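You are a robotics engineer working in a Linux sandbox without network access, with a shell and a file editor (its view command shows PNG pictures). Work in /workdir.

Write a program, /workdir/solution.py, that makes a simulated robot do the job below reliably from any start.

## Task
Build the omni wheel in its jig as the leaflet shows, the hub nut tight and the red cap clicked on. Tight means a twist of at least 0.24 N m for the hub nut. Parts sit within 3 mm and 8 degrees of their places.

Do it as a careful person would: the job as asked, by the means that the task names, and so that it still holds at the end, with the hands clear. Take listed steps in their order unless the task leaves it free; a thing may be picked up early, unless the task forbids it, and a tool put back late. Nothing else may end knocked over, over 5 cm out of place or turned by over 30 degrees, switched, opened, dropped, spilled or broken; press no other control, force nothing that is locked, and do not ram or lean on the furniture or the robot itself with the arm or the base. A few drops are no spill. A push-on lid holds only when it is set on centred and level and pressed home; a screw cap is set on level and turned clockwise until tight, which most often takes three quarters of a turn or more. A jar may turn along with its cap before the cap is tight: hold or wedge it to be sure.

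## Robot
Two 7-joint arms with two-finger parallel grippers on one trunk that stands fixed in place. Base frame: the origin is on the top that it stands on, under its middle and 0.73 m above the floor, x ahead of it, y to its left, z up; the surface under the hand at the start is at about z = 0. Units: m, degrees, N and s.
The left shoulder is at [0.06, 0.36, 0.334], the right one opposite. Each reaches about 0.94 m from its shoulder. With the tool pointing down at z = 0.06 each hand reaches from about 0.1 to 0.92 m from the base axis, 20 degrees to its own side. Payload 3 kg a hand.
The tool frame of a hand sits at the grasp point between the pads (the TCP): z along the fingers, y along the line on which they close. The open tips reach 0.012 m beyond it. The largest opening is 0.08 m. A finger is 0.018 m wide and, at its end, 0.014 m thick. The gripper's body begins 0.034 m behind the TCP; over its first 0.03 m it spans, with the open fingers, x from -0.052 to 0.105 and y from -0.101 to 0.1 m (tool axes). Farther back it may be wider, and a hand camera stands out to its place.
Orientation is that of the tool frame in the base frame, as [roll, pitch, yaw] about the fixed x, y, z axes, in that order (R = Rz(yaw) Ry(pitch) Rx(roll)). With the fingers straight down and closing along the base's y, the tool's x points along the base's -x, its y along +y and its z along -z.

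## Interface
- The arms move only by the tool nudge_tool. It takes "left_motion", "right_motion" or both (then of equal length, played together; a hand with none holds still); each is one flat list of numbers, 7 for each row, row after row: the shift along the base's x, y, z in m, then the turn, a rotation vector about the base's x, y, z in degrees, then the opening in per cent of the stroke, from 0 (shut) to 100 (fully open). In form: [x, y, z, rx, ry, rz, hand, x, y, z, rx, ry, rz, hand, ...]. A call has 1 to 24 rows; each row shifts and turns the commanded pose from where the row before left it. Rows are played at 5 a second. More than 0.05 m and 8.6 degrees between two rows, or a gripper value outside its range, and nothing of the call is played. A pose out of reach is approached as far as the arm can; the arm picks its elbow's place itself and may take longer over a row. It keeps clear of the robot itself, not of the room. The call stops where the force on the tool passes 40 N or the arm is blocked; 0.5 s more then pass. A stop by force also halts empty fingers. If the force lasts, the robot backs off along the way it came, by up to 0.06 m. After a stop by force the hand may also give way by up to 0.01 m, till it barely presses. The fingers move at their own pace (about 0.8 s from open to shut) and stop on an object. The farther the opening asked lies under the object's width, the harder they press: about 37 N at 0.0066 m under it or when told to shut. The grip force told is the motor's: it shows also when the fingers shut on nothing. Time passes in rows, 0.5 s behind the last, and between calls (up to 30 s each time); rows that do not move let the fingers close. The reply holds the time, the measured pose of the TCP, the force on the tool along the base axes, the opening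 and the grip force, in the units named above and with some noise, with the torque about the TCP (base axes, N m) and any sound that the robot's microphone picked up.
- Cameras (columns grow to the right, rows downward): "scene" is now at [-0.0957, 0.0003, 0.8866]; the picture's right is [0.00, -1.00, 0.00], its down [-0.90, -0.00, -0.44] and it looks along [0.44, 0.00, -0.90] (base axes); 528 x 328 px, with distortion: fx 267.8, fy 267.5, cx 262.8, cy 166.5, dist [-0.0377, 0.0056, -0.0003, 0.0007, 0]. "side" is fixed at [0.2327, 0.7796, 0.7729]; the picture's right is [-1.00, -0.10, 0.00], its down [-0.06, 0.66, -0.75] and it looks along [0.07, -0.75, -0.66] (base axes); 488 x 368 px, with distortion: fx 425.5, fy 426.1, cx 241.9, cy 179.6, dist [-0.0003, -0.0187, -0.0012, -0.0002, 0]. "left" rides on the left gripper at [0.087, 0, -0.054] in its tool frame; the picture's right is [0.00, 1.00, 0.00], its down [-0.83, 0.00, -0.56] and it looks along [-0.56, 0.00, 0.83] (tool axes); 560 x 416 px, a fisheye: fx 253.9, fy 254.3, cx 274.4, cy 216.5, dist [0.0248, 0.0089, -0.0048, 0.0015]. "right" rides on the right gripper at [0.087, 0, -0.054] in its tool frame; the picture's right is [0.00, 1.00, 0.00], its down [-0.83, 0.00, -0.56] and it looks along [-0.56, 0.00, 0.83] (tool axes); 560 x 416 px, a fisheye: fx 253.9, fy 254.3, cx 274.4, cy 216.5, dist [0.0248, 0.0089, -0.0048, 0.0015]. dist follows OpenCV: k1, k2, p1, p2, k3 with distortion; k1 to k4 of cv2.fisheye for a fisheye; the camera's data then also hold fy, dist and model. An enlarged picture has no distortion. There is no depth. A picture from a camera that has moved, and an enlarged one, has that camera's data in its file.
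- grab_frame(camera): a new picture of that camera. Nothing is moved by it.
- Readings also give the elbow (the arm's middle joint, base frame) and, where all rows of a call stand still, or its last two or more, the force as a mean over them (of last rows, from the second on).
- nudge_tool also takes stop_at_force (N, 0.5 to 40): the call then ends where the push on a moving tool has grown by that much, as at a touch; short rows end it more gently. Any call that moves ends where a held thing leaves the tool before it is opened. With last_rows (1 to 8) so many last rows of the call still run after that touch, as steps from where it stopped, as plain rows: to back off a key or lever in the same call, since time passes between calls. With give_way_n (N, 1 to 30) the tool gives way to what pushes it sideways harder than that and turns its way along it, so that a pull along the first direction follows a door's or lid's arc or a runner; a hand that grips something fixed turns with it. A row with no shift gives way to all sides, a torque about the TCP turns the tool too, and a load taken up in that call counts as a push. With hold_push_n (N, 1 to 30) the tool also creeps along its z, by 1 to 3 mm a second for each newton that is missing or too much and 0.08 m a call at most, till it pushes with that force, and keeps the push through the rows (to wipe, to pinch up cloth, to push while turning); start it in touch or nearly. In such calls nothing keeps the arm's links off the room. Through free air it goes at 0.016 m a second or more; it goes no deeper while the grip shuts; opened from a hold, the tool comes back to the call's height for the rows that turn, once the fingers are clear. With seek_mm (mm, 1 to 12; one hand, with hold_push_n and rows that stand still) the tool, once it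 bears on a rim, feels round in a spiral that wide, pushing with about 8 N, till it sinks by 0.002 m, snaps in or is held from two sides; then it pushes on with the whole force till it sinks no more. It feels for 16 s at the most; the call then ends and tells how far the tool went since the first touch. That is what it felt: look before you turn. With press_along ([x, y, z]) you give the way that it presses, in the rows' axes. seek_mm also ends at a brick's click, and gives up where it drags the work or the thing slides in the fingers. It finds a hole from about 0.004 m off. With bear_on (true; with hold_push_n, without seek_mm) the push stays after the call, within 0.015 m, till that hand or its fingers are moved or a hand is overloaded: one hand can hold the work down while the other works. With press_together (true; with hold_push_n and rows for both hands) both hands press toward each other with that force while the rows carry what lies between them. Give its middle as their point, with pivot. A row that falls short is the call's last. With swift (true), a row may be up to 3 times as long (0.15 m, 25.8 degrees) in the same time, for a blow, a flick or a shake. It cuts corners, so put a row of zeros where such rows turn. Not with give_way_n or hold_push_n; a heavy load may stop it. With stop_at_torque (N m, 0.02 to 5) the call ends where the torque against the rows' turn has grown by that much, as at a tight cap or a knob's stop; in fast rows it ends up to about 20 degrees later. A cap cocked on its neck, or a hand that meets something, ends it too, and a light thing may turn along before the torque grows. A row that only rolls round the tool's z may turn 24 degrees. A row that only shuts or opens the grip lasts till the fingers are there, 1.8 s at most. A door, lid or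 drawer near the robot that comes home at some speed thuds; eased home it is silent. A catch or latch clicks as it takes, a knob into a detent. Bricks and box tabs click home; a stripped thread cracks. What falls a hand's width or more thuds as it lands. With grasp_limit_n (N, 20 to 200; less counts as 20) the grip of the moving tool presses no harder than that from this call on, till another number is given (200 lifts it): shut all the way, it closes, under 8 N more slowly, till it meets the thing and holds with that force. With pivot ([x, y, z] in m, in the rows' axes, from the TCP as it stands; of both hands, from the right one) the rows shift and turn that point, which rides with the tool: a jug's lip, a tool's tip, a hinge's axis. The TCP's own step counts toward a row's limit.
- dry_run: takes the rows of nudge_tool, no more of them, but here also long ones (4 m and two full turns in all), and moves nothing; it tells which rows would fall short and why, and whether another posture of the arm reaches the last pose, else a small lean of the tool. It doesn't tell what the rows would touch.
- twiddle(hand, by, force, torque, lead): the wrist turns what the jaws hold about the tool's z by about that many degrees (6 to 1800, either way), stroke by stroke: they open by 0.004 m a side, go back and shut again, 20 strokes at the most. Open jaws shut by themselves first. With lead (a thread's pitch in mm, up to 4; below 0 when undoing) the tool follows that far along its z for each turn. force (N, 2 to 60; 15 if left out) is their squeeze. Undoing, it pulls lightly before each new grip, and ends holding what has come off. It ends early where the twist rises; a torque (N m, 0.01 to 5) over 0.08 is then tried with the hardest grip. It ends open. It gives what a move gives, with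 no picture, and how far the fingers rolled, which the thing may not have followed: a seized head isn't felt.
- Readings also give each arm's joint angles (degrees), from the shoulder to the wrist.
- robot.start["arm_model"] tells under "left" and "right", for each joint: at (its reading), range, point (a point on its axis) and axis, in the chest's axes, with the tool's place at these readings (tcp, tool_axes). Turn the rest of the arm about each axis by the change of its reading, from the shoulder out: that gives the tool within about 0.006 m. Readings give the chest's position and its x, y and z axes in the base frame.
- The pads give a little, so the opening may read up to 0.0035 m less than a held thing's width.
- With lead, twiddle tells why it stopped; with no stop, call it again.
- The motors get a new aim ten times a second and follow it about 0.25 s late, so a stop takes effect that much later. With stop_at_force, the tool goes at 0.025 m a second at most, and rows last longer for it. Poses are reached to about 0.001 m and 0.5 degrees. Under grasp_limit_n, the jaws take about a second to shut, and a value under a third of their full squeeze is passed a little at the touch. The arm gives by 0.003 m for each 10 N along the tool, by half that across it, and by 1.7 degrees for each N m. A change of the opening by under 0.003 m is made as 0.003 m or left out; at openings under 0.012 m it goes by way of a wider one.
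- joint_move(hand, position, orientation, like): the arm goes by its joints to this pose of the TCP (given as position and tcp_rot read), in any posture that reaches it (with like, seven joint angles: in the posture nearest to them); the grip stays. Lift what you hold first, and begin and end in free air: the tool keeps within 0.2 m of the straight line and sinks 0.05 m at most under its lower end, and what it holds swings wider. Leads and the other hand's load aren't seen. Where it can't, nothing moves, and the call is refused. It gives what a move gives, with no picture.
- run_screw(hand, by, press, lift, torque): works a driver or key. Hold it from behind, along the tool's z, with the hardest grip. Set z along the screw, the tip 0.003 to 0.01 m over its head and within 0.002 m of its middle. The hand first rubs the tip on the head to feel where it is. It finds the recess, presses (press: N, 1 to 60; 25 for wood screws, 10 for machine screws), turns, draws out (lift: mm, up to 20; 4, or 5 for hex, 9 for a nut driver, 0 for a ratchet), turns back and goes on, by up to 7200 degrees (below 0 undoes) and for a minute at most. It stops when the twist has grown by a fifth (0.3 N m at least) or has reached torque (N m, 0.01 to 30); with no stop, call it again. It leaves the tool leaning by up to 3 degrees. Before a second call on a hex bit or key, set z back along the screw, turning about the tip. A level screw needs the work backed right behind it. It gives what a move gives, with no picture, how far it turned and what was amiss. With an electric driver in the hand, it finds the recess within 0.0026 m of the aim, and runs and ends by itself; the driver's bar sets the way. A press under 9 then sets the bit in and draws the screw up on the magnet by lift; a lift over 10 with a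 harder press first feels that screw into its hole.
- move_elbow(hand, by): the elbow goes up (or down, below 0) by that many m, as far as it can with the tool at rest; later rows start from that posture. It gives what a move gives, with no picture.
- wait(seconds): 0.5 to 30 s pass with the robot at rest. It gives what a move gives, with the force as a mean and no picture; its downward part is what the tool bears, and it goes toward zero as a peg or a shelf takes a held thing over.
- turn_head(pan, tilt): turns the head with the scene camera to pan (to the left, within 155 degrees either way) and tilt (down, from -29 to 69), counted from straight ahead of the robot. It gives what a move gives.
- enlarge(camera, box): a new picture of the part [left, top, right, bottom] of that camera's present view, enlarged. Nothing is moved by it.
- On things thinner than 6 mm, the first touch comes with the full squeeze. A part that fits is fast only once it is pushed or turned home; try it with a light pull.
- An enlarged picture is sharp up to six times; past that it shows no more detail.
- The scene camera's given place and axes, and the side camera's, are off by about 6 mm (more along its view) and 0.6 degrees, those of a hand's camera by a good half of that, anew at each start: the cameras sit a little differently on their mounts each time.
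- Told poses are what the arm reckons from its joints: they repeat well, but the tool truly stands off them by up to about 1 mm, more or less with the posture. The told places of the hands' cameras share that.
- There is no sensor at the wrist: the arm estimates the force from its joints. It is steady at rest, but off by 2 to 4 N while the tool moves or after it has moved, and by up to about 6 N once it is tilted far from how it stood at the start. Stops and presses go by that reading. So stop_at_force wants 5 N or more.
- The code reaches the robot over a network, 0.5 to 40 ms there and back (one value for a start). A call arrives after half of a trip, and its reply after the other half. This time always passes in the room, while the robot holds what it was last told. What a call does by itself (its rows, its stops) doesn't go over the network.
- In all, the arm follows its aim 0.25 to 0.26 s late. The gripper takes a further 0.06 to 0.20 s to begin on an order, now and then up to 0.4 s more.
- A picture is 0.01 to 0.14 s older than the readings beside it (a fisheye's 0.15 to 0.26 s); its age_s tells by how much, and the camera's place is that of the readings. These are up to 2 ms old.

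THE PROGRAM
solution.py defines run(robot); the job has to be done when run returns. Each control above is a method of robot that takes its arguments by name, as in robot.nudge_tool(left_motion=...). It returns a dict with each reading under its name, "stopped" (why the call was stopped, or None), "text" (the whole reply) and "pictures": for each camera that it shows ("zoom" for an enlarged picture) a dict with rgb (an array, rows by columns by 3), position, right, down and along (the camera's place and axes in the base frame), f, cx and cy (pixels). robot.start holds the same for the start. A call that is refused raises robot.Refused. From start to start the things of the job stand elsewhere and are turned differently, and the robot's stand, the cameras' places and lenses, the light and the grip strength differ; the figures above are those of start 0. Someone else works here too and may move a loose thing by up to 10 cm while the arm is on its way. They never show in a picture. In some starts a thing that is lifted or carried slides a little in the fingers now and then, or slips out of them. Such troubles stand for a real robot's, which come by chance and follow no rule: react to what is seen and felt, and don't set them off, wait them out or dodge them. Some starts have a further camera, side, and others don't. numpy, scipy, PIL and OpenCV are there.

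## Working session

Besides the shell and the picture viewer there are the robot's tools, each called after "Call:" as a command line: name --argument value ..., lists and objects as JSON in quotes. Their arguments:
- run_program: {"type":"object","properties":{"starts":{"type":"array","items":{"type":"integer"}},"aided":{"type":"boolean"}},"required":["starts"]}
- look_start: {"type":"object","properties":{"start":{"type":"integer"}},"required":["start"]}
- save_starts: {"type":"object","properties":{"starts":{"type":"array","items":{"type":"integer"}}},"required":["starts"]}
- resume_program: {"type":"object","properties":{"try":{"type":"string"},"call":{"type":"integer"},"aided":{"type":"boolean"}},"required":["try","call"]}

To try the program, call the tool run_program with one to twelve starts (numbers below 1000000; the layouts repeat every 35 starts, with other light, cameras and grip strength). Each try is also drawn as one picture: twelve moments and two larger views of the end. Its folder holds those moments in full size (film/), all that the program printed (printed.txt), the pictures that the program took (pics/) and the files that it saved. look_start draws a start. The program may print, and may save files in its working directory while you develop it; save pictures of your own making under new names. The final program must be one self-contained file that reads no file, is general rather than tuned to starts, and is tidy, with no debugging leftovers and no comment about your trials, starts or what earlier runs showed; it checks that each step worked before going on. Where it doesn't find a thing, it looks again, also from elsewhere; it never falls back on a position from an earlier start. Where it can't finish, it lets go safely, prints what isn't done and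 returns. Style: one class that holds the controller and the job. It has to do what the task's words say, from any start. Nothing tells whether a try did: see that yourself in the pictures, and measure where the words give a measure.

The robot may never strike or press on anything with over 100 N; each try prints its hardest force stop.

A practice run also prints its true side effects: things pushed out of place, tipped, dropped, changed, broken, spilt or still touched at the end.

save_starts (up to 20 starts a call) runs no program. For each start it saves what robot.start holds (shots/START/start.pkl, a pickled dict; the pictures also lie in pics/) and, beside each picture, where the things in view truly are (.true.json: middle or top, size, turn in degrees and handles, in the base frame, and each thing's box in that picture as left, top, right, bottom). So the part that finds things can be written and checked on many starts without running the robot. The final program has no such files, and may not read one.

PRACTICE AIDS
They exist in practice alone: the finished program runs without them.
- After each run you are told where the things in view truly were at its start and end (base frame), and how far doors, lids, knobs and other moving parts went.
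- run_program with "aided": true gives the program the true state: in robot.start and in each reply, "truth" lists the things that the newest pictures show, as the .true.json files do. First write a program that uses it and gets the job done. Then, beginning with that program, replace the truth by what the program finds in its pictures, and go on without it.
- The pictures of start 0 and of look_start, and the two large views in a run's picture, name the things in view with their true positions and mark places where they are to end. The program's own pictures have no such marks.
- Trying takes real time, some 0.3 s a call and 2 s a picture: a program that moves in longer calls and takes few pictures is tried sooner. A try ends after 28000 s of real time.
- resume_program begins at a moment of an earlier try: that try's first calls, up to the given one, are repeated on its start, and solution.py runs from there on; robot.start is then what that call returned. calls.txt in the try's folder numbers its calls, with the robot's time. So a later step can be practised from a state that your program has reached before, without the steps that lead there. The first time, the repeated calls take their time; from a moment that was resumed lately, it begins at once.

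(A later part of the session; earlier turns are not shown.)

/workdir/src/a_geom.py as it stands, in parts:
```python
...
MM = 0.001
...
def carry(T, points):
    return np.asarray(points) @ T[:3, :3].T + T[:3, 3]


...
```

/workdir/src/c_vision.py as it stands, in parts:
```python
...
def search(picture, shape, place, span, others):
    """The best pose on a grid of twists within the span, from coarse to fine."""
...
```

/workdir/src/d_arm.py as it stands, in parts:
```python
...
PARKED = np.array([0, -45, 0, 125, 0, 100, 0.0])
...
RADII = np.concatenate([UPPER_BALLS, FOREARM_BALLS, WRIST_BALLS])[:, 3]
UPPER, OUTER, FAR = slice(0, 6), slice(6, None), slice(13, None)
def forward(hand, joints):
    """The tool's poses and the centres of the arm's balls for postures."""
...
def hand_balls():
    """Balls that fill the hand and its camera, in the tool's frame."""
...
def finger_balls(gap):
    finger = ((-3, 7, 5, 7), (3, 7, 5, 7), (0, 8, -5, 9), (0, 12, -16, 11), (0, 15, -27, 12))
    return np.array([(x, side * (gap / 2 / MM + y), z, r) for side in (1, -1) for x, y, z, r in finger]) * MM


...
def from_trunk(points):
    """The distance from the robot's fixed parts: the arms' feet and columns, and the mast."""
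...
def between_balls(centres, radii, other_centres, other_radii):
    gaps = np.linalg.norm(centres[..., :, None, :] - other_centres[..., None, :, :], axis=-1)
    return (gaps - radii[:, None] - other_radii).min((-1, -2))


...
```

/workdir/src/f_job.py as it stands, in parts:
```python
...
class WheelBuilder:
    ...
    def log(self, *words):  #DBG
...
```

```bash
cd /workdir && cat src/b_shapes.py; cat tmp/ml.py; cat tmp/s1.py; cat tmp/mm.py
```

```text
# ------------------------------------------------------------------ shapes, in millimetres

def line(a, b, pitch=2.0):
    """Edge samples: rows of a point and the edge's direction there."""
    a, b = np.array(a, float), np.array(b, float)
    count = max(2, int(np.linalg.norm(b - a) / pitch))
    points = a + (np.arange(count)[:, None] + 1) / (count + 1) * (b - a)
    return np.hstack([points, np.tile(unit(b - a), (count, 1))])


def arc(radius, z, pitch=2.0, first=0, last=360, x=0, y=0):
    count = max(8, int(radius * (last - first) * DEG / pitch))
    angle = np.radians(first + (np.arange(count) + 0.5) / count * (last - first))
    c, s = np.cos(angle), np.sin(angle)
    return np.stack([x + radius * c, y + radius * s, z + 0 * c, -s, c, 0 * c], 1)


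def moved(edges, T):
    return np.hstack([carry(T, edges[:, :3] * MM) / MM, edges[:, 3:] @ T[:3, :3].T])


def fourfold(*edges):
    return np.vstack([moved(np.vstack(edges), pose(yaw=90 * k)) for k in range(4)])


def square(half, z, pitch=2.0):
    return fourfold(line((half, -half, z), (half, half, z), pitch))


def contour(heights, radii, eye):
    """The two sides of a round body about z, as the eye sees them."""
    radii = radii + 0 * heights
    slope = np.gradient(radii, heights)
    cosine = (radii + slope * (eye[2] - heights)) / max(np.hypot(eye[0], eye[1]), 1e-6)
    sides = []
    for sign in (1, -1):
        angle = np.arctan2(eye[1], eye[0]) + sign * np.arccos(np.clip(cosine, -1, 1))
        points = np.stack([radii * np.cos(angle), radii * np.sin(angle), heights], 1)
        sides.append(np.hstack([points, unit(np.gradient(points, axis=0))])[np.abs(cosine) < 1])
    return np.vstack(sides)


def outside(*excess):
    """The signed distance from a body, given by how far a point lies beyond each of its bounds."""
    return np.sqrt(sum(np.maximum(e, 0) ** 2 for e in excess)) + np.minimum(np.max(excess, 0), 0)


def block(P, x, y, low, high):
    return outside(np.abs(P[..., 0]) - x, np.abs(P[..., 1]) - y, np.maximum(low - P[..., 2], P[..., 2] - high))


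def drum(P, radius, low, high):
    return outside(np.hypot(P[..., 0], P[..., 1]) - radius, np.maximum(low - P[..., 2], P[..., 2] - high))


def make_shape(edges, solid, rounds=(), period=90, front=None):
    """A rigid body: its sharp edges, its signed distance, its round sides (heights, radii, pose),
    the turn about z after which it looks the same (0 for a round one) and the side to see it from."""
    edges = np.vstack(edges)
    points = edges[:, :3] * MM
    middle = (points.min(0) + points.max(0)) / 2
    return Record(edges=edges, points=points, rounds=rounds, period=period, front=front, middle=middle,
                  radius=np.linalg.norm(points - middle, axis=1).max(),
                  distance=lambda P: solid(P / MM) * MM)


def joined(members, period):
    """One shape made of shapes at poses."""
    inward = [(shape, inverse(place)) for shape, place in members]
    return make_shape([moved(shape.edges, place) for shape, place in members],
                      lambda P: np.min([shape.distance(carry(T, P * MM)) for shape, T in inward], 0) / MM,
                      [(heights, radii, place @ T) for shape, place in members for heights, radii, T in shape.rounds],
                      period)


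def hidden_by(shape, points, eye):
    """Which of the points the body hides from the eye."""
    ray, gone = unit(eye - points), np.full(len(points), 0.8 * MM)
    hidden, going = np.zeros(len(points), bool), np.arange(len(points))
    end = np.minimum(np.linalg.norm(eye - points, axis=1), ((shape.middle - points) * ray).sum(1) + shape.radius)
    while len(going):
        gap = shape.distance(points[going] + gone[going, None] * ray[going])
        hidden[going] = gap < -0.08 * MM
        gone[going] += np.maximum(gap, 0.03 * shape.radius)
        going = going[~hidden[going] & (gone[going] < end[going])]
    return hidden


def outline(shape, eye, most=None):
    """The points and directions of the body's edges that the eye sees."""
    edges = np.vstack([shape.edges] + [moved(contour(heights, radii, carry(inverse(T), eye) / MM), T)
                                       for heights, radii, T in shape.rounds])
    edges = edges[::len(edges) // most + 1] if most else edges
    edges = edges[~hidden_by(shape, edges[:, :3] * MM, eye)]
    return edges[:, :3] * MM, edges[:, 3:]


def jig_shape():
    screws = fourfold(arc(3.8, 16.2, x=59.7, y=59.7))
    return make_shape([square(70, 15, 4), square(70, 0, 8), square(18.7, 15), screws],
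                      lambda P: np.maximum(block(P, 70, 70, 0, 15), -block(P, 18.7, 18.7, 8, 20)))


def hub_shape():
    """A square foot, a square post and a threaded stud."""
    edges = [square(17.65, 9.3), square(18, 1), square(7.7, 79.7, 1), arc(4.15, 92.4, 1),
             fourfold(line((7.8, 7.8, 10), (7.8, 7.8, 79)))]
    return make_shape(
        edges, lambda P: np.min([block(P, 17.6, 17.6, 0, 9.3), block(P, 7.65, 7.65, 0, 79.7), drum(P, 4.15, 0, 92.4)], 0),
        [(np.arange(82, 91.0), 4.9, pose())])


def plate_shape(hole_turn, is_cover):
    """A disc with four bays and a square hole: a carrier has slots for the axles, a cover has a boss."""
    thick, top = (10.5, 20.5) if is_cover else (15.5, 15.5)
    edges = [moved(square(8.33, top, 1.5), pose(yaw=hole_turn))]
    for z, pitch in ((thick, 2.0), (0.1, 4.0)):
        edges.append(fourfold(line((29.05, -20, z), (29.05, 20, z), pitch), arc(53, z, pitch, 23, 67),
                              *[line((29, y, z), (49, y, z), pitch) for y in (-20, 20)]))
    if is_cover:
        edges += [arc(15.9, top), arc(15.9, thick)]
    else:
        for y in (-1, 1):
            edges.append(fourfold(line((39.2, 25.3 * y, top), (44.8, 25.3 * y, top), 1.5),
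                                  *[line((x, 20 * y, top), (x, 25.3 * y, top), 1.5) for x in (39.2, 44.8)]))
    hole_axes = spin(2, hole_turn)

    def solid(P):
        far, near = np.abs(P[..., :2]).max(-1), np.abs(P[..., :2]).min(-1)
        body = np.maximum(drum(P, 53, 0, thick), -outside(29 - far, near - 20))
        body = np.minimum(body, drum(P, 15.9, 0, top))
        return np.maximum(body, -block(P @ hole_axes, 8.4, 8.4, -50, 50))

    return make_shape(edges, solid)


def roller_shape():
    """A barrel on an axle along y; its origin is its middle."""
    lying = pose(roll=-90)
    along = np.linspace(-18, 18, 25)

    def girth(y):
        return 12 - 3.5 * (y / 19.3) ** 2

    def solid(P):
        r, y = np.hypot(P[..., 0], P[..., 2]), np.abs(P[..., 1])
        return np.minimum(outside(r + 0.1 - girth(np.minimum(y, 19.3)), y - 19.2), outside(r - 2.4, y - 24.1))

    ends = [moved(arc(r, sign * y, 1.5), lying) for r, y in ((8.45, 19.2), (2.5, 24.1)) for sign in (1, -1)]
    axle = [(sign * np.arange(20.5, 24), 2.5, lying) for sign in (1, -1)]
    return make_shape(ends, solid, [(along, girth(along), lying)] + axle, period=180)


def nut_shape():
    """A knurled nut with a knob for the cap."""
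    return make_shape([arc(17.4, 13), arc(17.7, 0.2), arc(7, 21, 1.5), arc(8, 20, 1.5)],
                      lambda P: np.minimum(drum(P, 17.4, 0, 13), drum(P, 8, 0, 20)),
                      [(np.arange(1, 13.0, 2), 17.8, pose()), (np.arange(14, 20.0, 1.5), 8.0, pose())], period=0)


def cap_shape():
    return make_shape([arc(12.95, 13.8, 1.5), arc(12.95, 0.1, 1.5)], lambda P: drum(P, 12.95, 0, 13.8),
                      [(np.arange(1, 13.0, 1.5), 13.0, pose())], period=0)


def rack_shape():
    """The rollers' holder: two pairs of rails along x on a board."""
    rails = [(sign * near, sign * (near + 5)) for near in (13, 58) for sign in (1, -1)]
    edges = [line((-99.5, y, 22), (99.5, y, 22), 5) for rail in rails for y in rail]
    edges += [line((x, a, 22), (x, b, 22), 1.0) for a, b in rails for x in (-99.5, 99.5)]
    edges += [line((x, -58, 3), (x, 58, 3), 2) for x in (-99.5, 99.5)]

    def solid(P):
        folded = np.stack([P[..., 0], np.abs(np.abs(P[..., 1]) - 38) - 22.5, P[..., 2]], -1)
        return np.minimum(block(folded, 99.4, 2.4, 0, 21.9), block(P, 99.4, 65, 0, 2.9))

    return make_shape(edges, solid, period=180)


def leaflet_shape():
    """A board that leans back on its stand and faces -y, with the lines of its print."""
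    face = spin(0, 60)

    def on_face(*corners):
        corners = [face @ (x, y, 0) + (0, -96.5, 1) for x, y in corners]
        return [line(a, b, 6) for a, b in zip(corners, corners[1:])]

    edges = on_face((-209, 0), (209, 0), (209, 304), (-209, 304), (-209, 0))
    for x in np.linspace(-200.5, 200.5, 5):
        edges += on_face((x, 10), (x, 274))
    for y in np.linspace(10, 274, 4):
        edges += on_face((-200, y), (200, y))
    edges += on_face((116, 13), (184, 13), (184, 83), (116, 83), (116, 13))
    edges += on_face((-168, 263), (-106, 242), (-131, 199), (-196, 218), (-168, 263))
    return make_shape(edges, lambda P: np.maximum(block(P, 210, 96.5, 0, 265), (P + (0, 96.5, 0)) @ face[:, 2]),
                      period=360, front=np.array([0, -1, 0]))


def fingers_shape(gap):
    """The two fingers in the tool's frame, as something that blocks the view."""
    half = gap / 2 / MM

    def solid(P):
        y = np.abs(P[..., 1]) - half
        return outside(np.abs(P[..., 0]) - 10, np.maximum(-y, y - 17 + 0.25 * P[..., 2]), np.abs(P[..., 2] + 14) - 26)

    return make_shape([square(half + 25, z, 20) for z in (12, -40)], solid)
import pickle,glob,sys,time
for f in sorted(glob.glob('/workdir/src/[a-e]_*.py')): exec(open(f).read())
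TH=make_things()
def ms(*runs):
    out=[]
    for r in runs:
        for f in sorted(glob.glob(f'/workdir/runs/{r}/m*.pkl')):
            m=Record(**pickle.load(open(f,'rb'))); m.file=f[14:]; out.append(m)
    return out
def others(m):
    o=[(TH[n].shape,p) for n,p in m.poses.items() if n!=m.name and apart(p,m.tool)<.13]
    if m.load and m.load[0]!=m.name: o.append((TH[m.load[0]].shape,m.tool@m.load[1]))
    return o+[(fingers_shape(m.gap),m.tool)]
def pic(m): return make_picture(m.lens,m.camera)
def fmt(w): return "(%.1f %.1f %.1f | %.1f %.1f %.1f)" % (*(w[:3, 3] / MM), *Rotation.from_matrix(w[:3, :3]).as_euler("xyz", degrees=True))
def draw(m,shape,place,sc=1.5,crop=True):
    p=pic(m); im=np.clip(m.lens['rgb'][:,:,::-1]*(110/max(np.median(m.lens['rgb']),60)),0,255).astype(np.uint8); im=cv2.resize(im,None,fx=sc,fy=sc,interpolation=cv2.INTER_CUBIC)
    for q in edges_in(p,shape,place,others(m))[0]: cv2.circle(im,tuple(np.rint(((q+.5)*sc-.5)*8).astype(int).tolist()),7,(0,255,0),-1,cv2.LINE_AA,3)
    return im
def sheet(ims,nc,out='/workdir/tmp/a.png'):
    h=max(i.shape[0] for i in ims); w=max(i.shape[1] for i in ims); o=[]
    for i in ims: c=np.zeros((h,w,3),np.uint8); c[:i.shape[0],:i.shape[1]]=i; o.append(c)
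    while len(o)%nc: o.append(o[0]*0)
    cv2.imwrite(out,np.vstack([np.hstack(o[i:i+nc]) for i in range(0,len(o),nc)]))
def dims(M,fn,x,free,z,n=3,sig=spread(3,3,.15,.1,.1,3),w0=2.5):
    P=[pic(m) for m in M]; O=[others(m) for m in M]; T=[pose(*m.pose[:2,3],z(m),yaw_of(m.pose)) for m in M]; T0=list(T)
    def alledges(s,eye): return np.vstack([s.edges]+[moved(contour(h,r,carry(inverse(t),eye)/MM),t) for h,r,t in s.rounds])
    for it in range(n):
        s=fn(x); S=[fn({**x,k:x[k]+.002}) for k in free]; k=len(free); N=k+6*len(M); H=np.zeros((N,N)); g=np.zeros(N); sc=[]
        for i,(p,o,t) in enumerate(zip(P,O,T)):
            eye=carry(inverse(t),p.camera[:3,3]); E=alledges(s,eye); px,nn,J,_=edges_in(p,s,t,o)
            allpx=project(p,carry(t,E[:,:3]*MM)); idx=np.linalg.norm(px[:,None]-allpx,axis=2).argmin(1)
            D=np.stack([((project(p,carry(t,alledges(q,eye)[idx,:3]*MM))-px)*nn).sum(1)/.002 for q in S],1)
            of,st=colour_steps(p,px,nn,9); w=st*np.exp(-.5*(of/(w0 if it<n-2 else 1.3))**2); b=w.argmax(1); r=np.arange(len(px)); w=w[r,b]; sc.append(w.mean())
            A=np.zeros((len(px),N)); A[:,:k]=D; A[:,k+6*i:k+6*i+6]=J; H+=A.T*w@A/4; g+=A.T*w@of[r,b]/4
            sl=slice(k+6*i,k+6*i+6); H[sl,sl]+=np.diag(1/sig**2); g[sl]+=twist_between(t,T0[i])/sig**2
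        H[:k,:k]+=np.eye(k)*.5; d=np.linalg.solve(H,g); x={**x,**{a:x[a]+e for a,e in zip(free,d)}}
        T=[twisted(t,d[k+6*i:k+6*i+6]) for i,t in enumerate(T)]
    print({a:round(float(x[a]),2) for a in free},np.round(sc,2),np.round([t[2,3]/MM for t in T],1)); return x,T
exec(open('tmp/ml.py').read())
ims=[]
for m in ms('018_start24','018_start6','018_start34','018_start12','016_start26'):
    if m.load and m.load[0]==m.name:
        t=TH[m.name]; g=t.grips[0]
        if m.name not in ('hub','nut','cap'): continue
        nominal=m.tool@inverse(g.pose); t0=time.time(); o=''
        for sp in (spread(2,1.5,2,0,0,0),spread(4,1.5,4,0,6,0),spread(12,1.5,12,0,14,0)):
            s=fit(pic(m),t.shape,nominal,sp,spread(12,1.5,12,1,14,2*(t.shape.period>0)),others(m)); o+=' | %.2f %s'%(s.score,(twist_between(nominal,s.pose)/spread(*[1]*6)).round(1))
        print(m.file[4:],m.name,'old %.2f'%m.score,o)
        if m.score<.6: ims.append(draw(m,t.shape,s.pose,.9))
sheet(ims,3)
import sys,cv2,numpy as np
# usage: mm.py out ncols scale files...
out=sys.argv[1]; nc=int(sys.argv[2]); sc=float(sys.argv[3]); fs=sys.argv[4:]
ims=[cv2.imread(f) for f in fs]
h=max(i.shape[0] for i in ims); w=max(i.shape[1] for i in ims)
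o=[]
for f,i in zip(fs,ims):
    c=np.zeros((h,w,3),np.uint8); c[:i.shape[0],:i.shape[1]]=i
    c=cv2.resize(c,None,fx=sc,fy=sc,interpolation=cv2.INTER_AREA if sc<1 else cv2.INTER_CUBIC)
    cv2.putText(c,f.split('/')[-1][:-4],(3,12),0,0.4,(0,255,0),1); o.append(c)
while len(o)%nc: o.append(o[0]*0)
cv2.imwrite(out,np.vstack([np.hstack(o[i:i+nc]) for i in range(0,len(o),nc)]))
```

```bash
cd /workdir && ls runs/019_start3/v*cap* runs/019_start4/v*cap* runs/019_start1/v*cap*; grep -h "see cap" runs/019*/log.txt | cut -c1-150
```

```text
runs/019_start1/v093_761_cap.jpg
runs/019_start1/v094_780_cap.jpg
runs/019_start1/v095_785_cap.jpg
runs/019_start1/v096_793_cap.jpg
runs/019_start1/v098_805_cap.jpg
runs/019_start3/v094_841_cap.jpg
runs/019_start3/v095_856_cap.jpg
runs/019_start4/v095_852_cap.jpg
runs/019_start4/v096_867_cap.jpg
 761.9    see cap (445.6 -289.7 0.0 | -0.0 -0.0 0.3) off [5.8 -1.6 0 -0 -0 0] score 0.35 cover 1.00
 780.7    see cap (444.4 -288.9 0.3 | 0.0 0.0 0.3) off [4.6 -0.8 0.3 0 0 -0] score 0.69 cover 1.00
 785.6    see cap (444.5 -289.5 0.6 | -0.0 0.0 15.3) off [-0 -0.6 0.3 -0 -0 -0] score 0.57 cover 1.00
 793.7    see cap (330.8 99.5 144.4 | 0.2 -0.9 60.6) off [-0.3 -0.8 0.9 0.2 -0.8 0] score 0.69 cover 0.85
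 805.3    see cap (329.5 99.7 103.2 | -0.0 0.4 60.6) off [-0.1 0.4 -0.4 0 0.7 -0] score 0.69 cover 1.00
 827.4    see cap (567.9 -10.0 -0.2 | -0.0 -0.0 0.6) off [-0.2 -3.1 -0.2 -0 -0 0] score 0.76 cover 1.00
 832.2    see cap (568.0 -10.5 0.2 | -0.0 -0.0 90.6) off [-0.5 -0.1 0.4 -0 -0 0] score 0.61 cover 1.00
 849.3    see cap (480.0 -59.0 -0.0 | -0.0 0.0 60.1) off [1 0 -0 -0 0 0] score 0.72 cover 1.00
 854.1    see cap (479.9 -59.1 0.3 | -0.0 -0.0 75.1) off [-0.1 0 0.3 -0 -0 0] score 0.65 cover 1.00
 862.2    see cap (330.2 200.3 142.7 | 0.1 -0.6 106.3) off [0.5 0.6 -0.3 -0 -0.5 -0] score 0.75 cover 0.82
 873.6    see cap (329.9 199.1 103.0 | -0.5 0.3 106.3) off [-0.3 -0 -0.2 -0.5 0.3 0] score 0.80 cover 1.00
 834.8    see cap (522.2 -262.5 -0.4 | 0.0 -0.0 0.0) off [-0.3 0.8 -0.4 0 -0 -0] score 0.79 cover 1.00
 839.6    see cap (521.9 -262.3 -0.3 | 0.0 0.0 -90.0) off [-0.2 -0.3 0.2 -0 -0 -0] score 0.75 cover 1.00
 850.2    see cap (329.4 -0.5 143.6 | 0.1 -0.0 -90.6) off [0.3 -0.3 -0.3 -0 -0.3 -0] score 0.85 cover 0.86
 862.1    see cap (330.2 0.9 102.7 | 0.1 0.4 -90.6) off [-0.3 0.4 -0.1 0 0.4 0] score 0.80 cover 1.00
 804.8    see cap (284.2 -411.6 -0.2 | -0.0 -0.0 -0.3) off [-2.1 0.3 -0.2 -0 -0 0] score 0.82 cover 1.00
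 809.6    see cap (284.3 -411.5 -0.1 | 0.0 0.0 134.7) off [-0 -0.2 0.2 0 -0 -0] score 0.73 cover 1.00
 821.4    see cap (329.9 -49.6 143.0 | -0.3 -0.4 45.5) off [0.1 -0.3 0.2 -0.1 -0.3 0] score 0.67 cover 0.77
 833.2    see cap (330.1 -50.4 102.6 | 0.2 0.6 45.5) off [-0.1 -0.2 -0.5 0.2 0.6 -0] score 0.66 cover 1.00
 856.9    see cap (228.0 -407.3 -0.0 | -0.0 0.0 0.0) off [-1.4 0.5 -0 -0 0 0] score 0.74 cover 1.00
 861.8    see cap (228.2 -407.5 0.0 | -0.0 0.0 30.0) off [0.1 -0.3 0.1 -0 0 -0] score 0.79 cover 1.00
 881.5    see cap (178.3 -138.1 -0.4 | 0.0 0.0 -44.8) off [-2.8 -0.1 -0.4 0 0 0] score 0.78 cover 1.00
 886.4    see cap (178.2 -138.2 -0.2 | 0.0 0.0 -44.8) off [0 -0.2 0.2 0 -0 -0] score 0.77 cover 1.00
 893.5    see cap (330.2 -149.6 142.5 | 0.3 -0.5 -30.6) off [-0.6 0 -0.5 0.5 -0.6 -0] score 0.76 cover 0.74
 905.1    see cap (330.6 -149.9 102.7 | 0.5 0.5 -30.6) off [0.3 -0 -0.3 0.4 0.5 -0] score 0.86 cover 1.00
 841.3    see cap (447.5 -393.0 0.1 | 0.0 0.0 -0.3) off [2.5 -3.1 0.1 0 0 0] score 0.26 cover 1.00
 856.4    see cap (447.8 -393.1 -0.1 | -0.0 -0.0 -0.3) off [2.9 -3.2 -0.1 -0 -0 -0] score 0.27 cover 1.00
 852.2    see cap (412.4 -376.2 0.1 | -0.0 0.0 0.6) off [-7.1 7 0.1 -0 0 -0] score 0.21 cover 1.00
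 867.5    see cap (412.8 -376.1 0.0 | -0.0 -0.0 0.6) off [-6.6 7.2 0 -0 -0 -0] score 0.25 cover 1.00
 783.6    see cap (438.9 -411.5 -0.1 | -0.0 0.0 0.7) off [-3.1 0.8 -0.1 -0 0 0] score 0.70 cover 1.00
 788.3    see cap (438.9 -411.1 0.2 | -0.0 -0.0 -14.3) off [-0.1 0.5 0.3 -0 -0 -0] score 0.68 cover 1.00
 797.9    see cap (330.7 -99.3 143.2 | -0.0 -0.1 30.5) off [0.4 0.5 -0.3 -0.2 -0 -0] score 0.68 cover 0.83
 809.5    see cap (330.0 -99.4 102.8 | 0.2 0.6 30.4) off [-0.1 0.1 -0.4 0.2 0.6 0] score 0.71 cover 1.00
 780.1    see cap (273.1 -504.7 -0.1 | -0.0 -0.0 0.2) off [-0.7 -4.3 -0.1 -0 -0 0] score 0.75 cover 1.00
 784.9    see cap (273.2 -504.5 0.3 | -0.0 -0.0 105.2) off [0.2 -0.2 0.4 0 -0 0] score 0.70 cover 1.00
 797.7    see cap (281.4 -50.4 143.3 | 0.1 -0.6 46.3) off [1 -1 0.2 0.2 -0.7 -0] score 0.75 cover 0.84
 809.1    see cap (279.9 -51.2 103.2 | -0.2 0.5 46.3) off [-0.5 0 0.1 -0.3 0.5 0] score 0.77 cover 1.00
```

```bash
cd /workdir && python3 tmp/mm.py tmp/a.png 3 0.8 runs/019_start1/v093_761_cap.jpg runs/019_start1/v094_780_cap.jpg runs/019_start3/v094_841_cap.jpg runs/019_start4/v095_852_cap.jpg runs/019_start24/v*yellow_carrier.jpg
```

```text
(no output)
```

View /workdir/tmp/a.png

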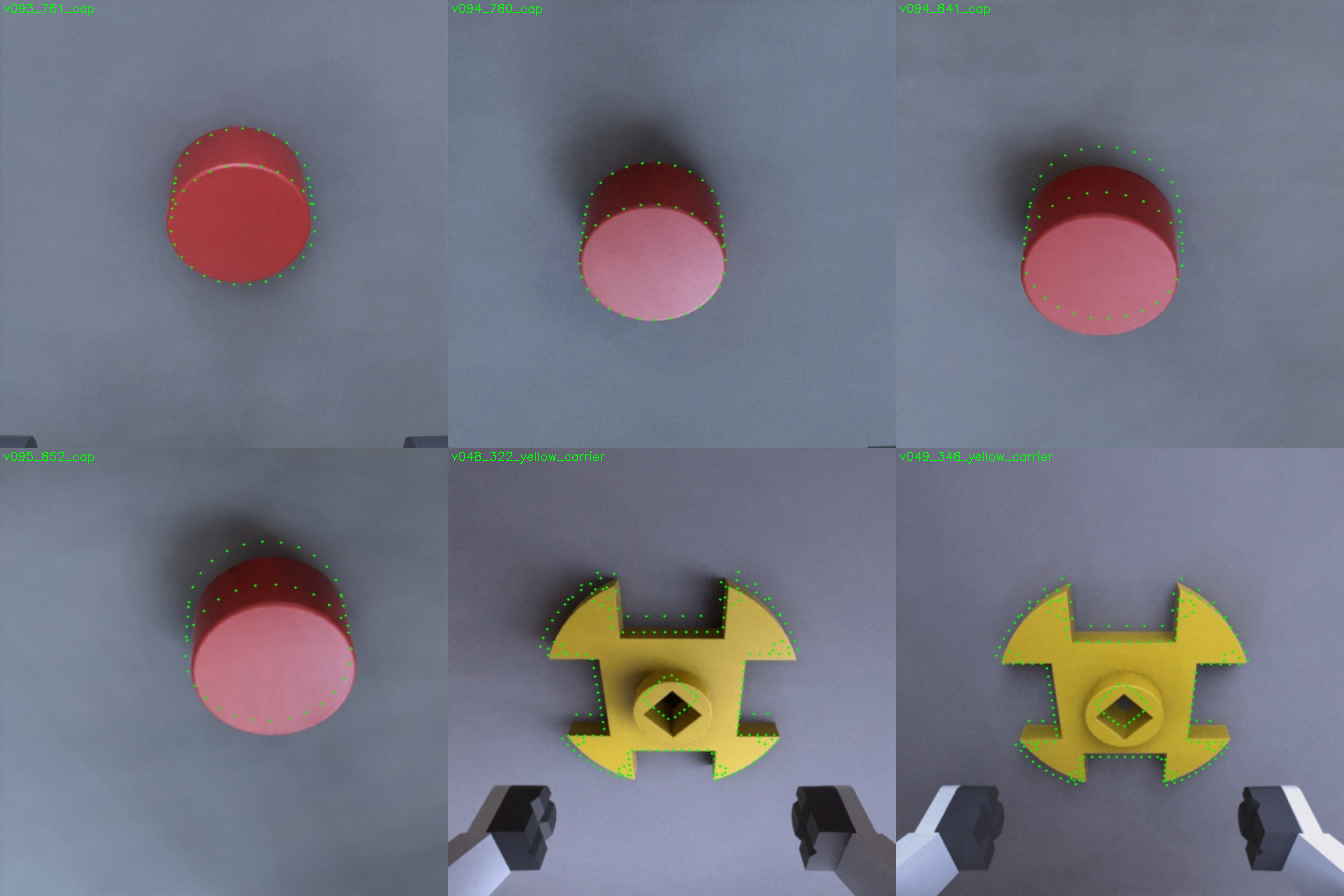

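```bash
cd /workdir && grep "hits" runs/019_start24/log.txt | cut -c1-150 | head -40; echo; for d in runs/019*; do grep "hits.*co\|hits.*carr" $d/log.txt | head -4 | cut -c18-75 | tr '\n' '|' | sed 's/yellow//g; s/blue//g; s/hits//g; s/  */ /g'; echo; done
```

```text
   8.0       hits leaflet 0.63g(617 -97 -82) 0.48g(602 5 -82) 0.44g(629 -196 -82)
   8.0       hits jig 0.76g(333 3 0) 0.45g(238 -223 10) 0.42g(404 664 0)
   8.0       hits rack 0.68g(239 -255 100) 0.50g(230 -204 100) 0.47g(248 -306 100)
   8.0       hits blue cover 0.82b(391 170 39) 0.80g(443 327 48) 0.66b(164 69 83)
   8.0       hits yellow cover 0.85g(443 327 48) 0.67y(152 229 14) 0.64b(164 69 84)
   8.0       hits blue carrier 0.71b(163 69 84) 0.64g(440 325 48) 0.29g(-35 -326 81)
   8.0       hits yellow carrier 0.64g(440 325 48) 0.29g(-36 -331 6) 0.27g(448 282 5)
   8.0       hits cap 0.80r(278 -97 0) 0.74g(171 -57 -0) 0.65y(444 328 0)
   8.0       hits hub 0.67g(445 -128 -2) 0.47g(-1 47 71) 0.43g(283 -71 -5)
   8.0       hits nut 0.77g(170 -52 0) 0.61y(444 328 0) 0.47g(61 -276 0)
  85.1       hits yellow carrier 0.63y(443 329 48) 0.22g(396 319 0) 0.22y(432 354 11)
 327.8       hits rack 0.70g(236 -259 100) 0.49g(230 -228 100) 0.37g(249 -265 89)
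 327.8       hits yellow cover 0.83g(437 325 49) 0.67y(146 225 14) 0.33g(272 -104 3)
 327.8       hits yellow carrier 0.66g(434 323 49) 0.28g(-33 -336 90) 0.27g(441 280 3)
 327.8       hits cap 0.81r(275 -101 -0) 0.80g(168 -52 -0) 0.66y(438 326 -0)
 327.8       hits nut 0.78g(167 -56 0) 0.63y(438 325 -0) 0.46g(412 353 -0)
 342.6       hits yellow carrier 0.64y(443 329 48) 0.23g(11 389 12) 0.23g(395 318 2)
 355.5       hits rack 0.70g(236 -259 100) 0.50g(231 -233 100) 0.37g(257 -248 84)
 355.5       hits yellow cover 0.83g(437 325 49) 0.67y(146 225 14) 0.32g(269 -102 -1)
 355.5       hits yellow carrier 0.66g(434 323 49) 0.29g(-41 -338 83) 0.27g(441 280 4)
 355.5       hits cap 0.81r(275 -101 -0) 0.79g(168 -52 0) 0.67y(438 326 -0)
 355.5       hits nut 0.78g(167 -56 0) 0.63y(438 325 -0) 0.45g(412 353 -0)
 370.1       hits yellow carrier 0.64y(443 329 48) 0.22g(396 319 1) 0.22y(431 352 23)
 385.4       hits yellow carrier 0.24g(55 -405 73) 0.23g(15 -395 75) 0.21g(-59 -381 82)

 cover 0.86b(382 263 34) 0.81y(352 462 -0) 0.69b(143 | cover 0.88y(353 462 -0) 0.67y(205 326 45) 0.65b(14| carrier 0.78b(142 108 47) 0.77y(204 325 45) 0.32g(-5| carrier 0.82y(204 325 45) 0.32g(-15 -320 48) 0.31g|
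 cover 0.83b(266 330 50) 0.78y(381 589 13) 0.61b(133 | cover 0.84y(381 589 13) 0.60b(133 119 81) 0.27g(15| carrier 0.71b(131 118 81) 0.28g(-32 -331 -5) 0.26g(5| carrier 0.28g(-32 -331 -5) 0.24g(13 -316 63) 0.24g|
 cover 0.88b(373 182 23) 0.78g(519 313 12) 0.65y(216 | cover 0.84g(519 313 12) 0.66y(216 257 47) 0.62b(17| carrier 0.74b(177 48 31) 0.63g(516 311 12) 0.27b(211| carrier 0.64g(516 311 12) 0.28g(-37 -338 8) 0.26g(|
 cover 0.85b(402 163 27) 0.79y(557 241 -2) 0.61y(311 | cover 0.85y(557 241 -2) 0.61y(311 325 34) 0.60b(19| carrier 0.74b(189 143 77) 0.72y(308 323 34) 0.25g(67| carrier 0.78y(308 323 34) 0.27g(328 -146 90) 0.24g|
 cover 0.86b(305 69 4) 0.82y(448 198 24) 0.63b(114 -1| cover 0.89y(448 198 24) 0.65y(128 179 24) 0.61b(11| carrier 0.76b(113 -159 18) 0.72y(127 178 24) 0.33g(-| carrier 0.79y(127 178 24) 0.33g(-39 -336 5) 0.31g(|
 cover 0.82b(391 170 39) 0.80g(443 327 48) 0.66b(164 | cover 0.85g(443 327 48) 0.67y(152 229 14) 0.64b(16| carrier 0.71b(163 69 84) 0.64g(440 325 48) 0.29g(-35| carrier 0.64g(440 325 48) 0.29g(-36 -331 6) 0.27g(|
 cover 0.85b(322 63 -1) 0.79y(427 218 37) 0.66y(149 2| cover 0.85y(427 218 37) 0.68y(149 239 26) 0.64b(18| carrier 0.75b(185 -9 29) 0.72y(148 237 25) 0.32g(-52| carrier 0.78y(148 237 25) 0.32g(-50 -320 78) 0.27g|
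 cover 0.88b(287 237 24) 0.80y(458 370 32) 0.70b(50 1| cover 0.86y(458 370 32) 0.66b(50 138 52) 0.61y(278| carrier 0.75b(49 137 52) 0.66y(276 468 39) 0.32g(-55| carrier 0.72y(275 468 39) 0.33g(25 -318 92) 0.32g(|
 cover 0.86b(414 221 2) 0.82y(426 376 62) 0.64b(129 1| cover 0.88y(426 376 62) 0.63b(129 140 4) 0.58y(258| carrier 0.76b(128 139 4) 0.68y(256 350 34) 0.30g(-35| carrier 0.74y(256 350 34) 0.33g(-40 -348 85) 0.30g|
 cover 0.79b(348 48 11) 0.77y(384 196 62) 0.58b(186 9| cover 0.83y(384 196 62) 0.59y(223 244 23) 0.55b(18| carrier 0.69b(185 98 13) 0.67y(222 243 23) 0.33g(-47| carrier 0.74y(222 243 23) 0.32g(-47 -355 4) 0.30g(|
 cover 0.89b(398 20 1) 0.78y(468 288 12) 0.64b(245 81| cover 0.84y(468 288 12) 0.66y(272 232 -4) 0.62b(24| carrier 0.75y(270 231 86) 0.73b(243 81 83) 0.30g(-33| carrier 0.81y(270 231 86) 0.29g(-31 -340 1) 0.28g(|
 cover 0.84b(373 98 50) 0.80y(270 326 52) 0.67y(41 17| cover 0.85y(270 326 52) 0.71y(41 177 24) 0.65b(187| carrier 0.77b(186 103 6) 0.74y(40 176 24) 0.29g(-39 | carrier 0.81y(40 176 24) 0.28g(-45 -328 5) 0.27g(2|
```

```bash
cd /workdir && awk '$1>178 && $1<305' runs/019_start30/log.txt | cut -c1-190 | grep -v "via"; echo ...; awk '$1>540' runs/019_start30/log.txt | cut -c1-190 | grep -v "via\|hits [^r]"
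```

```text
 182.7    see roller 3 (279.0 -158.0 20.0 | 0.1 -0.1 -83.6) off [0.3 -0.1 0.8 -0 -0 -0.1] score 0.71 cover 0.88
 184.2    gap 36.90 29.00
 186.6 fit roller 3 left (238.8 50.4 46.0 | 180.0 -0.0 -0.6) [60 -6.2 0 164 0 22.2 -120.6] 0.62
 191.6    see roller 3 (238.1 50.1 111.2 | -0.0 -0.3 179.7) off [0.3 0.1 0.4 -0 -0 0.1] score 0.90 cover 0.57
 191.6    see blue carrier (280.9 49.2 18.2 | -0.1 0.0 89.7) off [-0.8 -0.1 0.2 -0 -0 0.3] score 0.88 cover 0.88
 198.1      stopped: stopped in row 9 (left hand): touch
 198.1    peck 0 height 2.21 err [-0.7 0.4] [0.1 0.6 -0.9]
 199.1    see roller 3 (238.2 49.8 32.9 | -0.0 -0.0 179.7) off [0 0 0 0 0 0] score 0.00 cover 0.00
 201.5    see roller 3 (239.5 49.8 111.0 | -0.0 -0.0 179.7) off [-0.8 -0.1 -0.3 -0 -0 0.1] score 0.90 cover 0.57
 201.5    see blue carrier (281.5 49.2 18.3 | -0.1 0.0 89.7) off [0 -0.6 0.1 0 -0 0] score 0.86 cover 0.88
 208.1      stopped: stopped in row 9 (left hand): touch
 208.1    peck 0 height 2.24 err [-0.9 0] [-0.2 -0.3 -2.1]
 209.1    see roller 3 (238.6 49.4 33.0 | -0.0 -0.2 179.7) off [0 0 0 0 0 0] score 0.00 cover 0.00
 211.5    see roller 3 (239.9 50.3 110.7 | -0.0 -0.2 179.8) off [-0.8 -0.4 -0.3 -0 -0 0.1] score 0.90 cover 0.57
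 211.5    see blue carrier (280.9 49.4 18.2 | -0.1 -0.0 89.3) off [0.3 0.5 -0.1 -0.1 -0 -0.4] score 0.88 cover 0.88
 218.0      stopped: stopped in row 9 (left hand): touch
 218.0    peck 0 height 2.47 err [-0.7 -0] [-1.1 0.2 -1.2]
 219.0    see roller 3 (238.2 49.9 33.1 | 0.0 0.1 179.2) off [0 0 0 0 0 0] score 0.00 cover 0.00
 220.4 set down roller 3 (340.0 360.0 12.0 | 0.0 0.0 0.0) [-32.2 15.7 39.4 147.5 153.4 -22.5 -149] 3.88
 232.5      stopped: stopped in row 8 (left hand): touch
 234.6 pick roller 3 right (341.0 360.6 27.5 | 180.0 0.0 -179.7) [68.7 59.6 -0 61.6 0 58.8 68.3] 1.70
 251.8    see roller 3 (352.9 366.0 12.1 | -0.0 0.0 4.7) off [11.9 5.3 0.1 -0 0 4.3] score 0.14 cover 1.00
 259.9       hits rack 0.72g(242 -187 96) 0.50g(237 -136 96) 0.47g(248 -239 96)
 259.9       hits blue cover 0.87b(298 242 24) 0.81y(469 375 33) 0.62y(288 475 39)
 259.9       hits yellow cover 0.87y(469 375 33) 0.61y(288 476 39) 0.36g(412 354 56)
 259.9       hits yellow carrier 0.73y(286 473 39) 0.34g(40 -312 91) 0.34g(-46 -339 85)
 259.9       hits cap 0.84r(319 -349 0) 0.80g(175 138 0) 0.61g(56 -273 -0)
 259.9       hits nut 0.75g(176 134 0) 0.50g(45 -274 -0) 0.49g(73 -305 0)
 259.9       hits roller 3 0.59g(201 408 51) 0.48g(389 349 20) 0.45g(116 338 142)
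 259.9 pick roller 2 left (282.6 -209.0 35.3 | -180.0 0.0 96.1) [68.6 30.4 0 113.7 -0 35.9 -15.3] 1.53
 280.1    see rack (244.2 -187.3 -0.5 | -0.0 -0.0 96.5) off [-0.3 -2.1 -0.5 -0 -0 0.3] score 0.70 cover 0.73
 280.1    see roller 2 (285.0 -209.5 19.3 | -0.0 -0.0 96.4) off [-0.7 -0 -0 0 -0 -0.1] score 0.78 cover 0.86
 285.3    see roller 2 (285.1 -209.6 19.7 | 0.0 0.0 -83.7) off [0.1 0.1 0.4 -0 0 -0] score 0.67 cover 0.88
 286.8    gap 36.90 28.80
 289.3 fit roller 2 left (238.9 49.9 46.1 | -180.0 -0.1 -0.7) [58.3 -6.2 1.8 163.9 0.3 22.2 -120.8] 0.67
 294.3    see roller 2 (239.4 49.8 110.8 | -0.1 0.2 179.7) off [-0.2 0.3 0.3 -0.1 0 0.4] score 0.90 cover 0.57
 294.3    see blue carrier (281.3 49.4 18.3 | -0.1 -0.0 89.1) off [-0 -0.4 0.1 -0 0 -0.2] score 0.86 cover 0.87
 300.7      stopped: stopped in row 9 (left hand): touch
 300.7    peck 0 height 2.44 err [-0.9 0.3] [0 -0.9 -0.6]
 301.7    see roller 2 (238.3 50.3 33.1 | -0.1 0.0 179.2) off [0 0 0 0 0 0] score 0.00 cover 0.00
 304.1    see roller 2 (239.9 49.9 110.8 | -0.1 0.0 179.2) off [-0.7 -0.3 -0.6 -0 -0 0] score 0.90 cover 0.57
 304.1    see blue carrier (281.5 49.5 18.0 | -0.1 -0.0 89.2) off [0.1 -0.2 -0.2 -0 -0 0.1] score 0.86 cover 0.87
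...
   chi [1.3 2.5 1.1 1.1]
   chi [2.7 0.7 0.7 1.3]
 543.1    see roller 5 (250.9 79.8 146.5 | 0.1 0.1 -44.6) off [0.7 0.5 0.4 -0 -0 0.1] score 0.83 cover 0.65
 543.1    see yellow carrier (279.8 50.3 54.3 | -0.0 -0.0 -44.0) off [-0.1 -0.5 0.3 -0.1 -0 0.5] score 0.85 cover 0.59
 549.5    peck 0 height -1.11 err [0.4 -0.3] [-1.1 -0.4 0.7]
 552.5    see roller 5 (248.9 79.2 65.9 | -0.0 -0.0 -43.3) off [-0.3 -0.8 -0.8 0 -0 0.7] score 0.80 cover 0.77
 553.6 dump 11
 553.6 STEP roller 4 of the yellow carrier
 553.6 pick roller 3 left (201.3 408.3 29.7 | -180.0 -56.0 -129.2) [-34.3 5.1 0.1 164.6 15 65.9 3.2] 4.72
 560.6    see roller 3 (201.7 408.7 12.0 | -0.0 0.0 52.9) off [0.6 -0 -0 -0 -0 2.2] score 0.12 cover 1.00
 565.7       hits rack 0.85g(243 -188 96) 0.65g(198 -193 96) 0.59g(269 -185 96)
 565.7       hits roller 3 0.56g(206 407 53) 0.48g(389 351 18) 0.48g(837 -340 164)
 565.7 pick roller 3 left (206.1 407.4 29.7 | 180.0 -56.0 -126.9) [-34.7 5.3 0.1 164.3 16.7 65.9 3.6] 5.07
 577.0    see roller 3 (203.3 409.7 12.0 | -0.0 0.0 54.8) off [0.2 3.6 0 -0 -0 1.8] score 0.12 cover 1.00
 582.1       hits rack 0.85g(243 -188 96) 0.66g(198 -193 96) 0.59g(269 -185 96)
 582.1       hits roller 3 0.48g(207 409 58) 0.48g(389 349 19) 0.48g(837 -340 164)
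 595.9       hits roller 3 0.61g(-7 422 98) 0.59g(31 436 103) 0.58g(-46 421 92)
 595.9 FAILED no hand reaches the part
```

```bash
cd /workdir && cat > tmp/rf.py <<'E'
exec(open('tmp/ml.py').read())
import re
ok={},{}
rows=[]
for f in sorted(glob.glob('runs/01[6-9]*/log.txt')):
    for l in open(f):
        m=re.search(r'(refused|NO WAY) (left|right) \[(.*?)\] \[(.*?)\]',l)
        if m:
            a,b=(np.array(m.group(k).split(),float) for k in (3,4))
            rows.append((f[5:-8],m.group(1),m.group(2),a,b))
def comp(hand,q,gap=.05):
    tool,c=forward(hand,q)
    balls=np.vstack([hand_balls(),finger_balls(gap)]); p=carry(tool,balls[:,:3])
    other='left' if hand=='right' else 'right'
    ot,oc=forward(other,PARKED)
    d=from_trunk(p)-balls[:,3]; e=from_trunk(c[FAR])-RADII[FAR]
    P=np.vstack([c[OUTER],p]); R=np.r_[RADII[OUTER],balls[:,3]]
    return "tcp %s hand-trunk %4.0f (%2d z%3.0f) far-trunk %4.0f (%d z%3.0f) hand-upper %4.0f wrist-upper %4.0f other %4.0f"%((tool[:3,3]/MM).round().astype(int),d.min()/MM,d.argmin(),p[d.argmin(),2]/MM,e.min()/MM,e.argmin(),c[FAR][e.argmin(),2]/MM,
      between_balls(p,balls[:,3],c[UPPER],RADII[UPPER])/MM,between_balls(c[FAR],RADII[FAR],c[UPPER],RADII[UPPER])/MM,
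      between_balls(P,R,np.vstack([oc,carry(ot,[[0,0,-.06]])]),np.r_[RADII,.11])/MM)
for r,k,h,a,b in rows:
    if k=='NO WAY':
        print(r[4:],h); print('   ok ',comp(h,a)); print('   BAD',comp(h,b),b)
print(forward('right',PARKED)[0][:3,3])
E
python3 tmp/rf.py
```

```text
start3 left
   ok  tcp [ 254 -333  159] hand-trunk   35 ( 0 z210) far-trunk   65 (3 z335) hand-upper  512 wrist-upper  315 other   21
   BAD tcp [ 254 -333   97] hand-trunk   -1 ( 0 z148) far-trunk   65 (3 z273) hand-upper  522 wrist-upper  317 other   35 [ 63.9  41.7  10.8 101.3   0.8  18.8 -23. ]
start3 left
   ok  tcp [ 254 -334  159] hand-trunk   39 ( 8 z205) far-trunk  103 (6 z271) hand-upper  537 wrist-upper  307 other   77
   BAD tcp [ 253 -333   97] hand-trunk    3 ( 8 z143) far-trunk   80 (6 z209) hand-upper  540 wrist-upper  310 other  105 [  47.1   46.1   25.4  106.   -27.8    3.2 -185. ]
start3 left
   ok  tcp [ 253 -333  160] hand-trunk   35 ( 8 z211) far-trunk   91 (6 z284) hand-upper  542 wrist-upper  317 other   57
   BAD tcp [ 254 -333   97] hand-trunk   -1 ( 8 z147) far-trunk   78 (6 z221) hand-upper  548 wrist-upper  318 other   70 [  48.5   45.6   26.5  100.1  -26.4   21.2 -185. ]
start3 left
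   ok  tcp [ 253 -333  160] hand-trunk   27 ( 8 z214) far-trunk   47 (3 z367) hand-upper  528 wrist-upper  337 other   18
   BAD tcp [ 253 -333   94] hand-trunk   -8 ( 8 z148) far-trunk   40 (3 z301) hand-upper  538 wrist-upper  337 other   16 [  58.2   49.2   20.8   83.4  -20.3   51.  -188. ]
start3 left
   ok  tcp [ 254 -333  219] hand-trunk   28 ( 0 z273) far-trunk   79 (3 z426) hand-upper  473 wrist-upper  339 other   27
   BAD tcp [ 253 -333   94] hand-trunk   -8 ( 0 z148) far-trunk   40 (3 z301) hand-upper  495 wrist-upper  337 other   16 [ 58.2  49.2  20.8  83.4 -20.3  51.   -8. ]
start34 right
   ok  tcp [ 317 -217  188] hand-trunk  146 (25 z274) far-trunk  152 (0 z452) hand-upper  162 wrist-upper  153 other  367
   BAD tcp [ 151 -275   97] hand-trunk   -4 (33 z 96) far-trunk   76 (6 z171) hand-upper  101 wrist-upper  106 other  321 [ 50.2   1.4   5.4 168.1 -10.3  66.4  -2. ]
start34 left
   ok  tcp [ 154 -276  160] hand-trunk    1 (32 z155) far-trunk   81 (1 z204) hand-upper  416 wrist-upper  240 other   37
   BAD tcp [ 150 -275   97] hand-trunk   -4 (33 z 96) far-trunk   47 (1 z146) hand-upper  436 wrist-upper  256 other   79 [ 18.1  68.6  63.  127.2  10.1 -21.7  97. ]
start4 left
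   ok  tcp [ 258 -417  220] hand-trunk   38 ( 0 z277) far-trunk   61 (3 z425) hand-upper  482 wrist-upper  351 other   23
   BAD tcp [ 254 -406   95] hand-trunk   -3 ( 0 z149) far-trunk    6 (3 z301) hand-upper  501 wrist-upper  351 other   17 [ 60.1  68.7  32.   50.8 -32.2  67.1 -17. ]
start4 left
   ok  tcp [ 523 -193  266] hand-trunk  323 ( 0 z321) far-trunk  304 (3 z457) hand-upper  485 wrist-upper  328 other  116
   BAD tcp [ 254 -406   98] hand-trunk   -3 ( 0 z149) far-trunk   23 (3 z279) hand-upper  543 wrist-upper  341 other   18 [ 64.1  53.6  13.9  79.   -0.8  30.8 -32. ]
start8 right
   ok  tcp [ 80 145 160] hand-trunk   77 (18 z212) far-trunk   15 (3 z374) hand-upper  359 wrist-upper  257 other   26
   BAD tcp [ 41 167  75] hand-trunk   33 (19 z147) far-trunk    2 (3 z282) hand-upper  405 wrist-upper  262 other   20 [ 88.5  23.    3.3 131.5  -3.   25.6 -20. ]
start8 right
   ok  tcp [ 80 145 160] hand-trunk   77 (18 z212) far-trunk   15 (3 z374) hand-upper  359 wrist-upper  257 other   26
   BAD tcp [ 41 167  75] hand-trunk   -7 ( 8 z129) far-trunk    2 (3 z282) hand-upper  408 wrist-upper  262 other   20 [ 88.5  23.    3.3 131.5  -3.   25.6  70. ]
start8 right
   ok  tcp [ 65 110  89] hand-trunk   30 ( 8 z165) far-trunk   35 (3 z320) hand-upper  366 wrist-upper  259 other   29
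   BAD tcp [ 41 167  75] hand-trunk   -7 ( 0 z129) far-trunk    2 (3 z282) hand-upper  408 wrist-upper  262 other   20 [  88.5   23.     3.3  131.5   -3.    25.6 -110. ]
start8 right
   ok  tcp [ 85 152 160] hand-trunk   53 (17 z238) far-trunk   11 (3 z368) hand-upper  353 wrist-upper  252 other   32
   BAD tcp [ 86 149  74] hand-trunk   19 (17 z152) far-trunk   10 (0 z330) hand-upper  377 wrist-upper  252 other   38 [105.7  22.3 -16.8 134.6  15.2  24.8  97. ]
start8 left
   ok  tcp [ 217 -309  220] hand-trunk   47 ( 0 z270) far-trunk   79 (6 z345) hand-upper  503 wrist-upper  309 other   28
   BAD tcp [ 215 -320   97] hand-trunk   -2 ( 0 z147) far-trunk   63 (6 z220) hand-upper  521 wrist-upper  311 other   26 [ 57.3  40.6  20.  105.    1.6  20.8 -44. ]
[ 0.34673077 -0.36        0.55670959]
```

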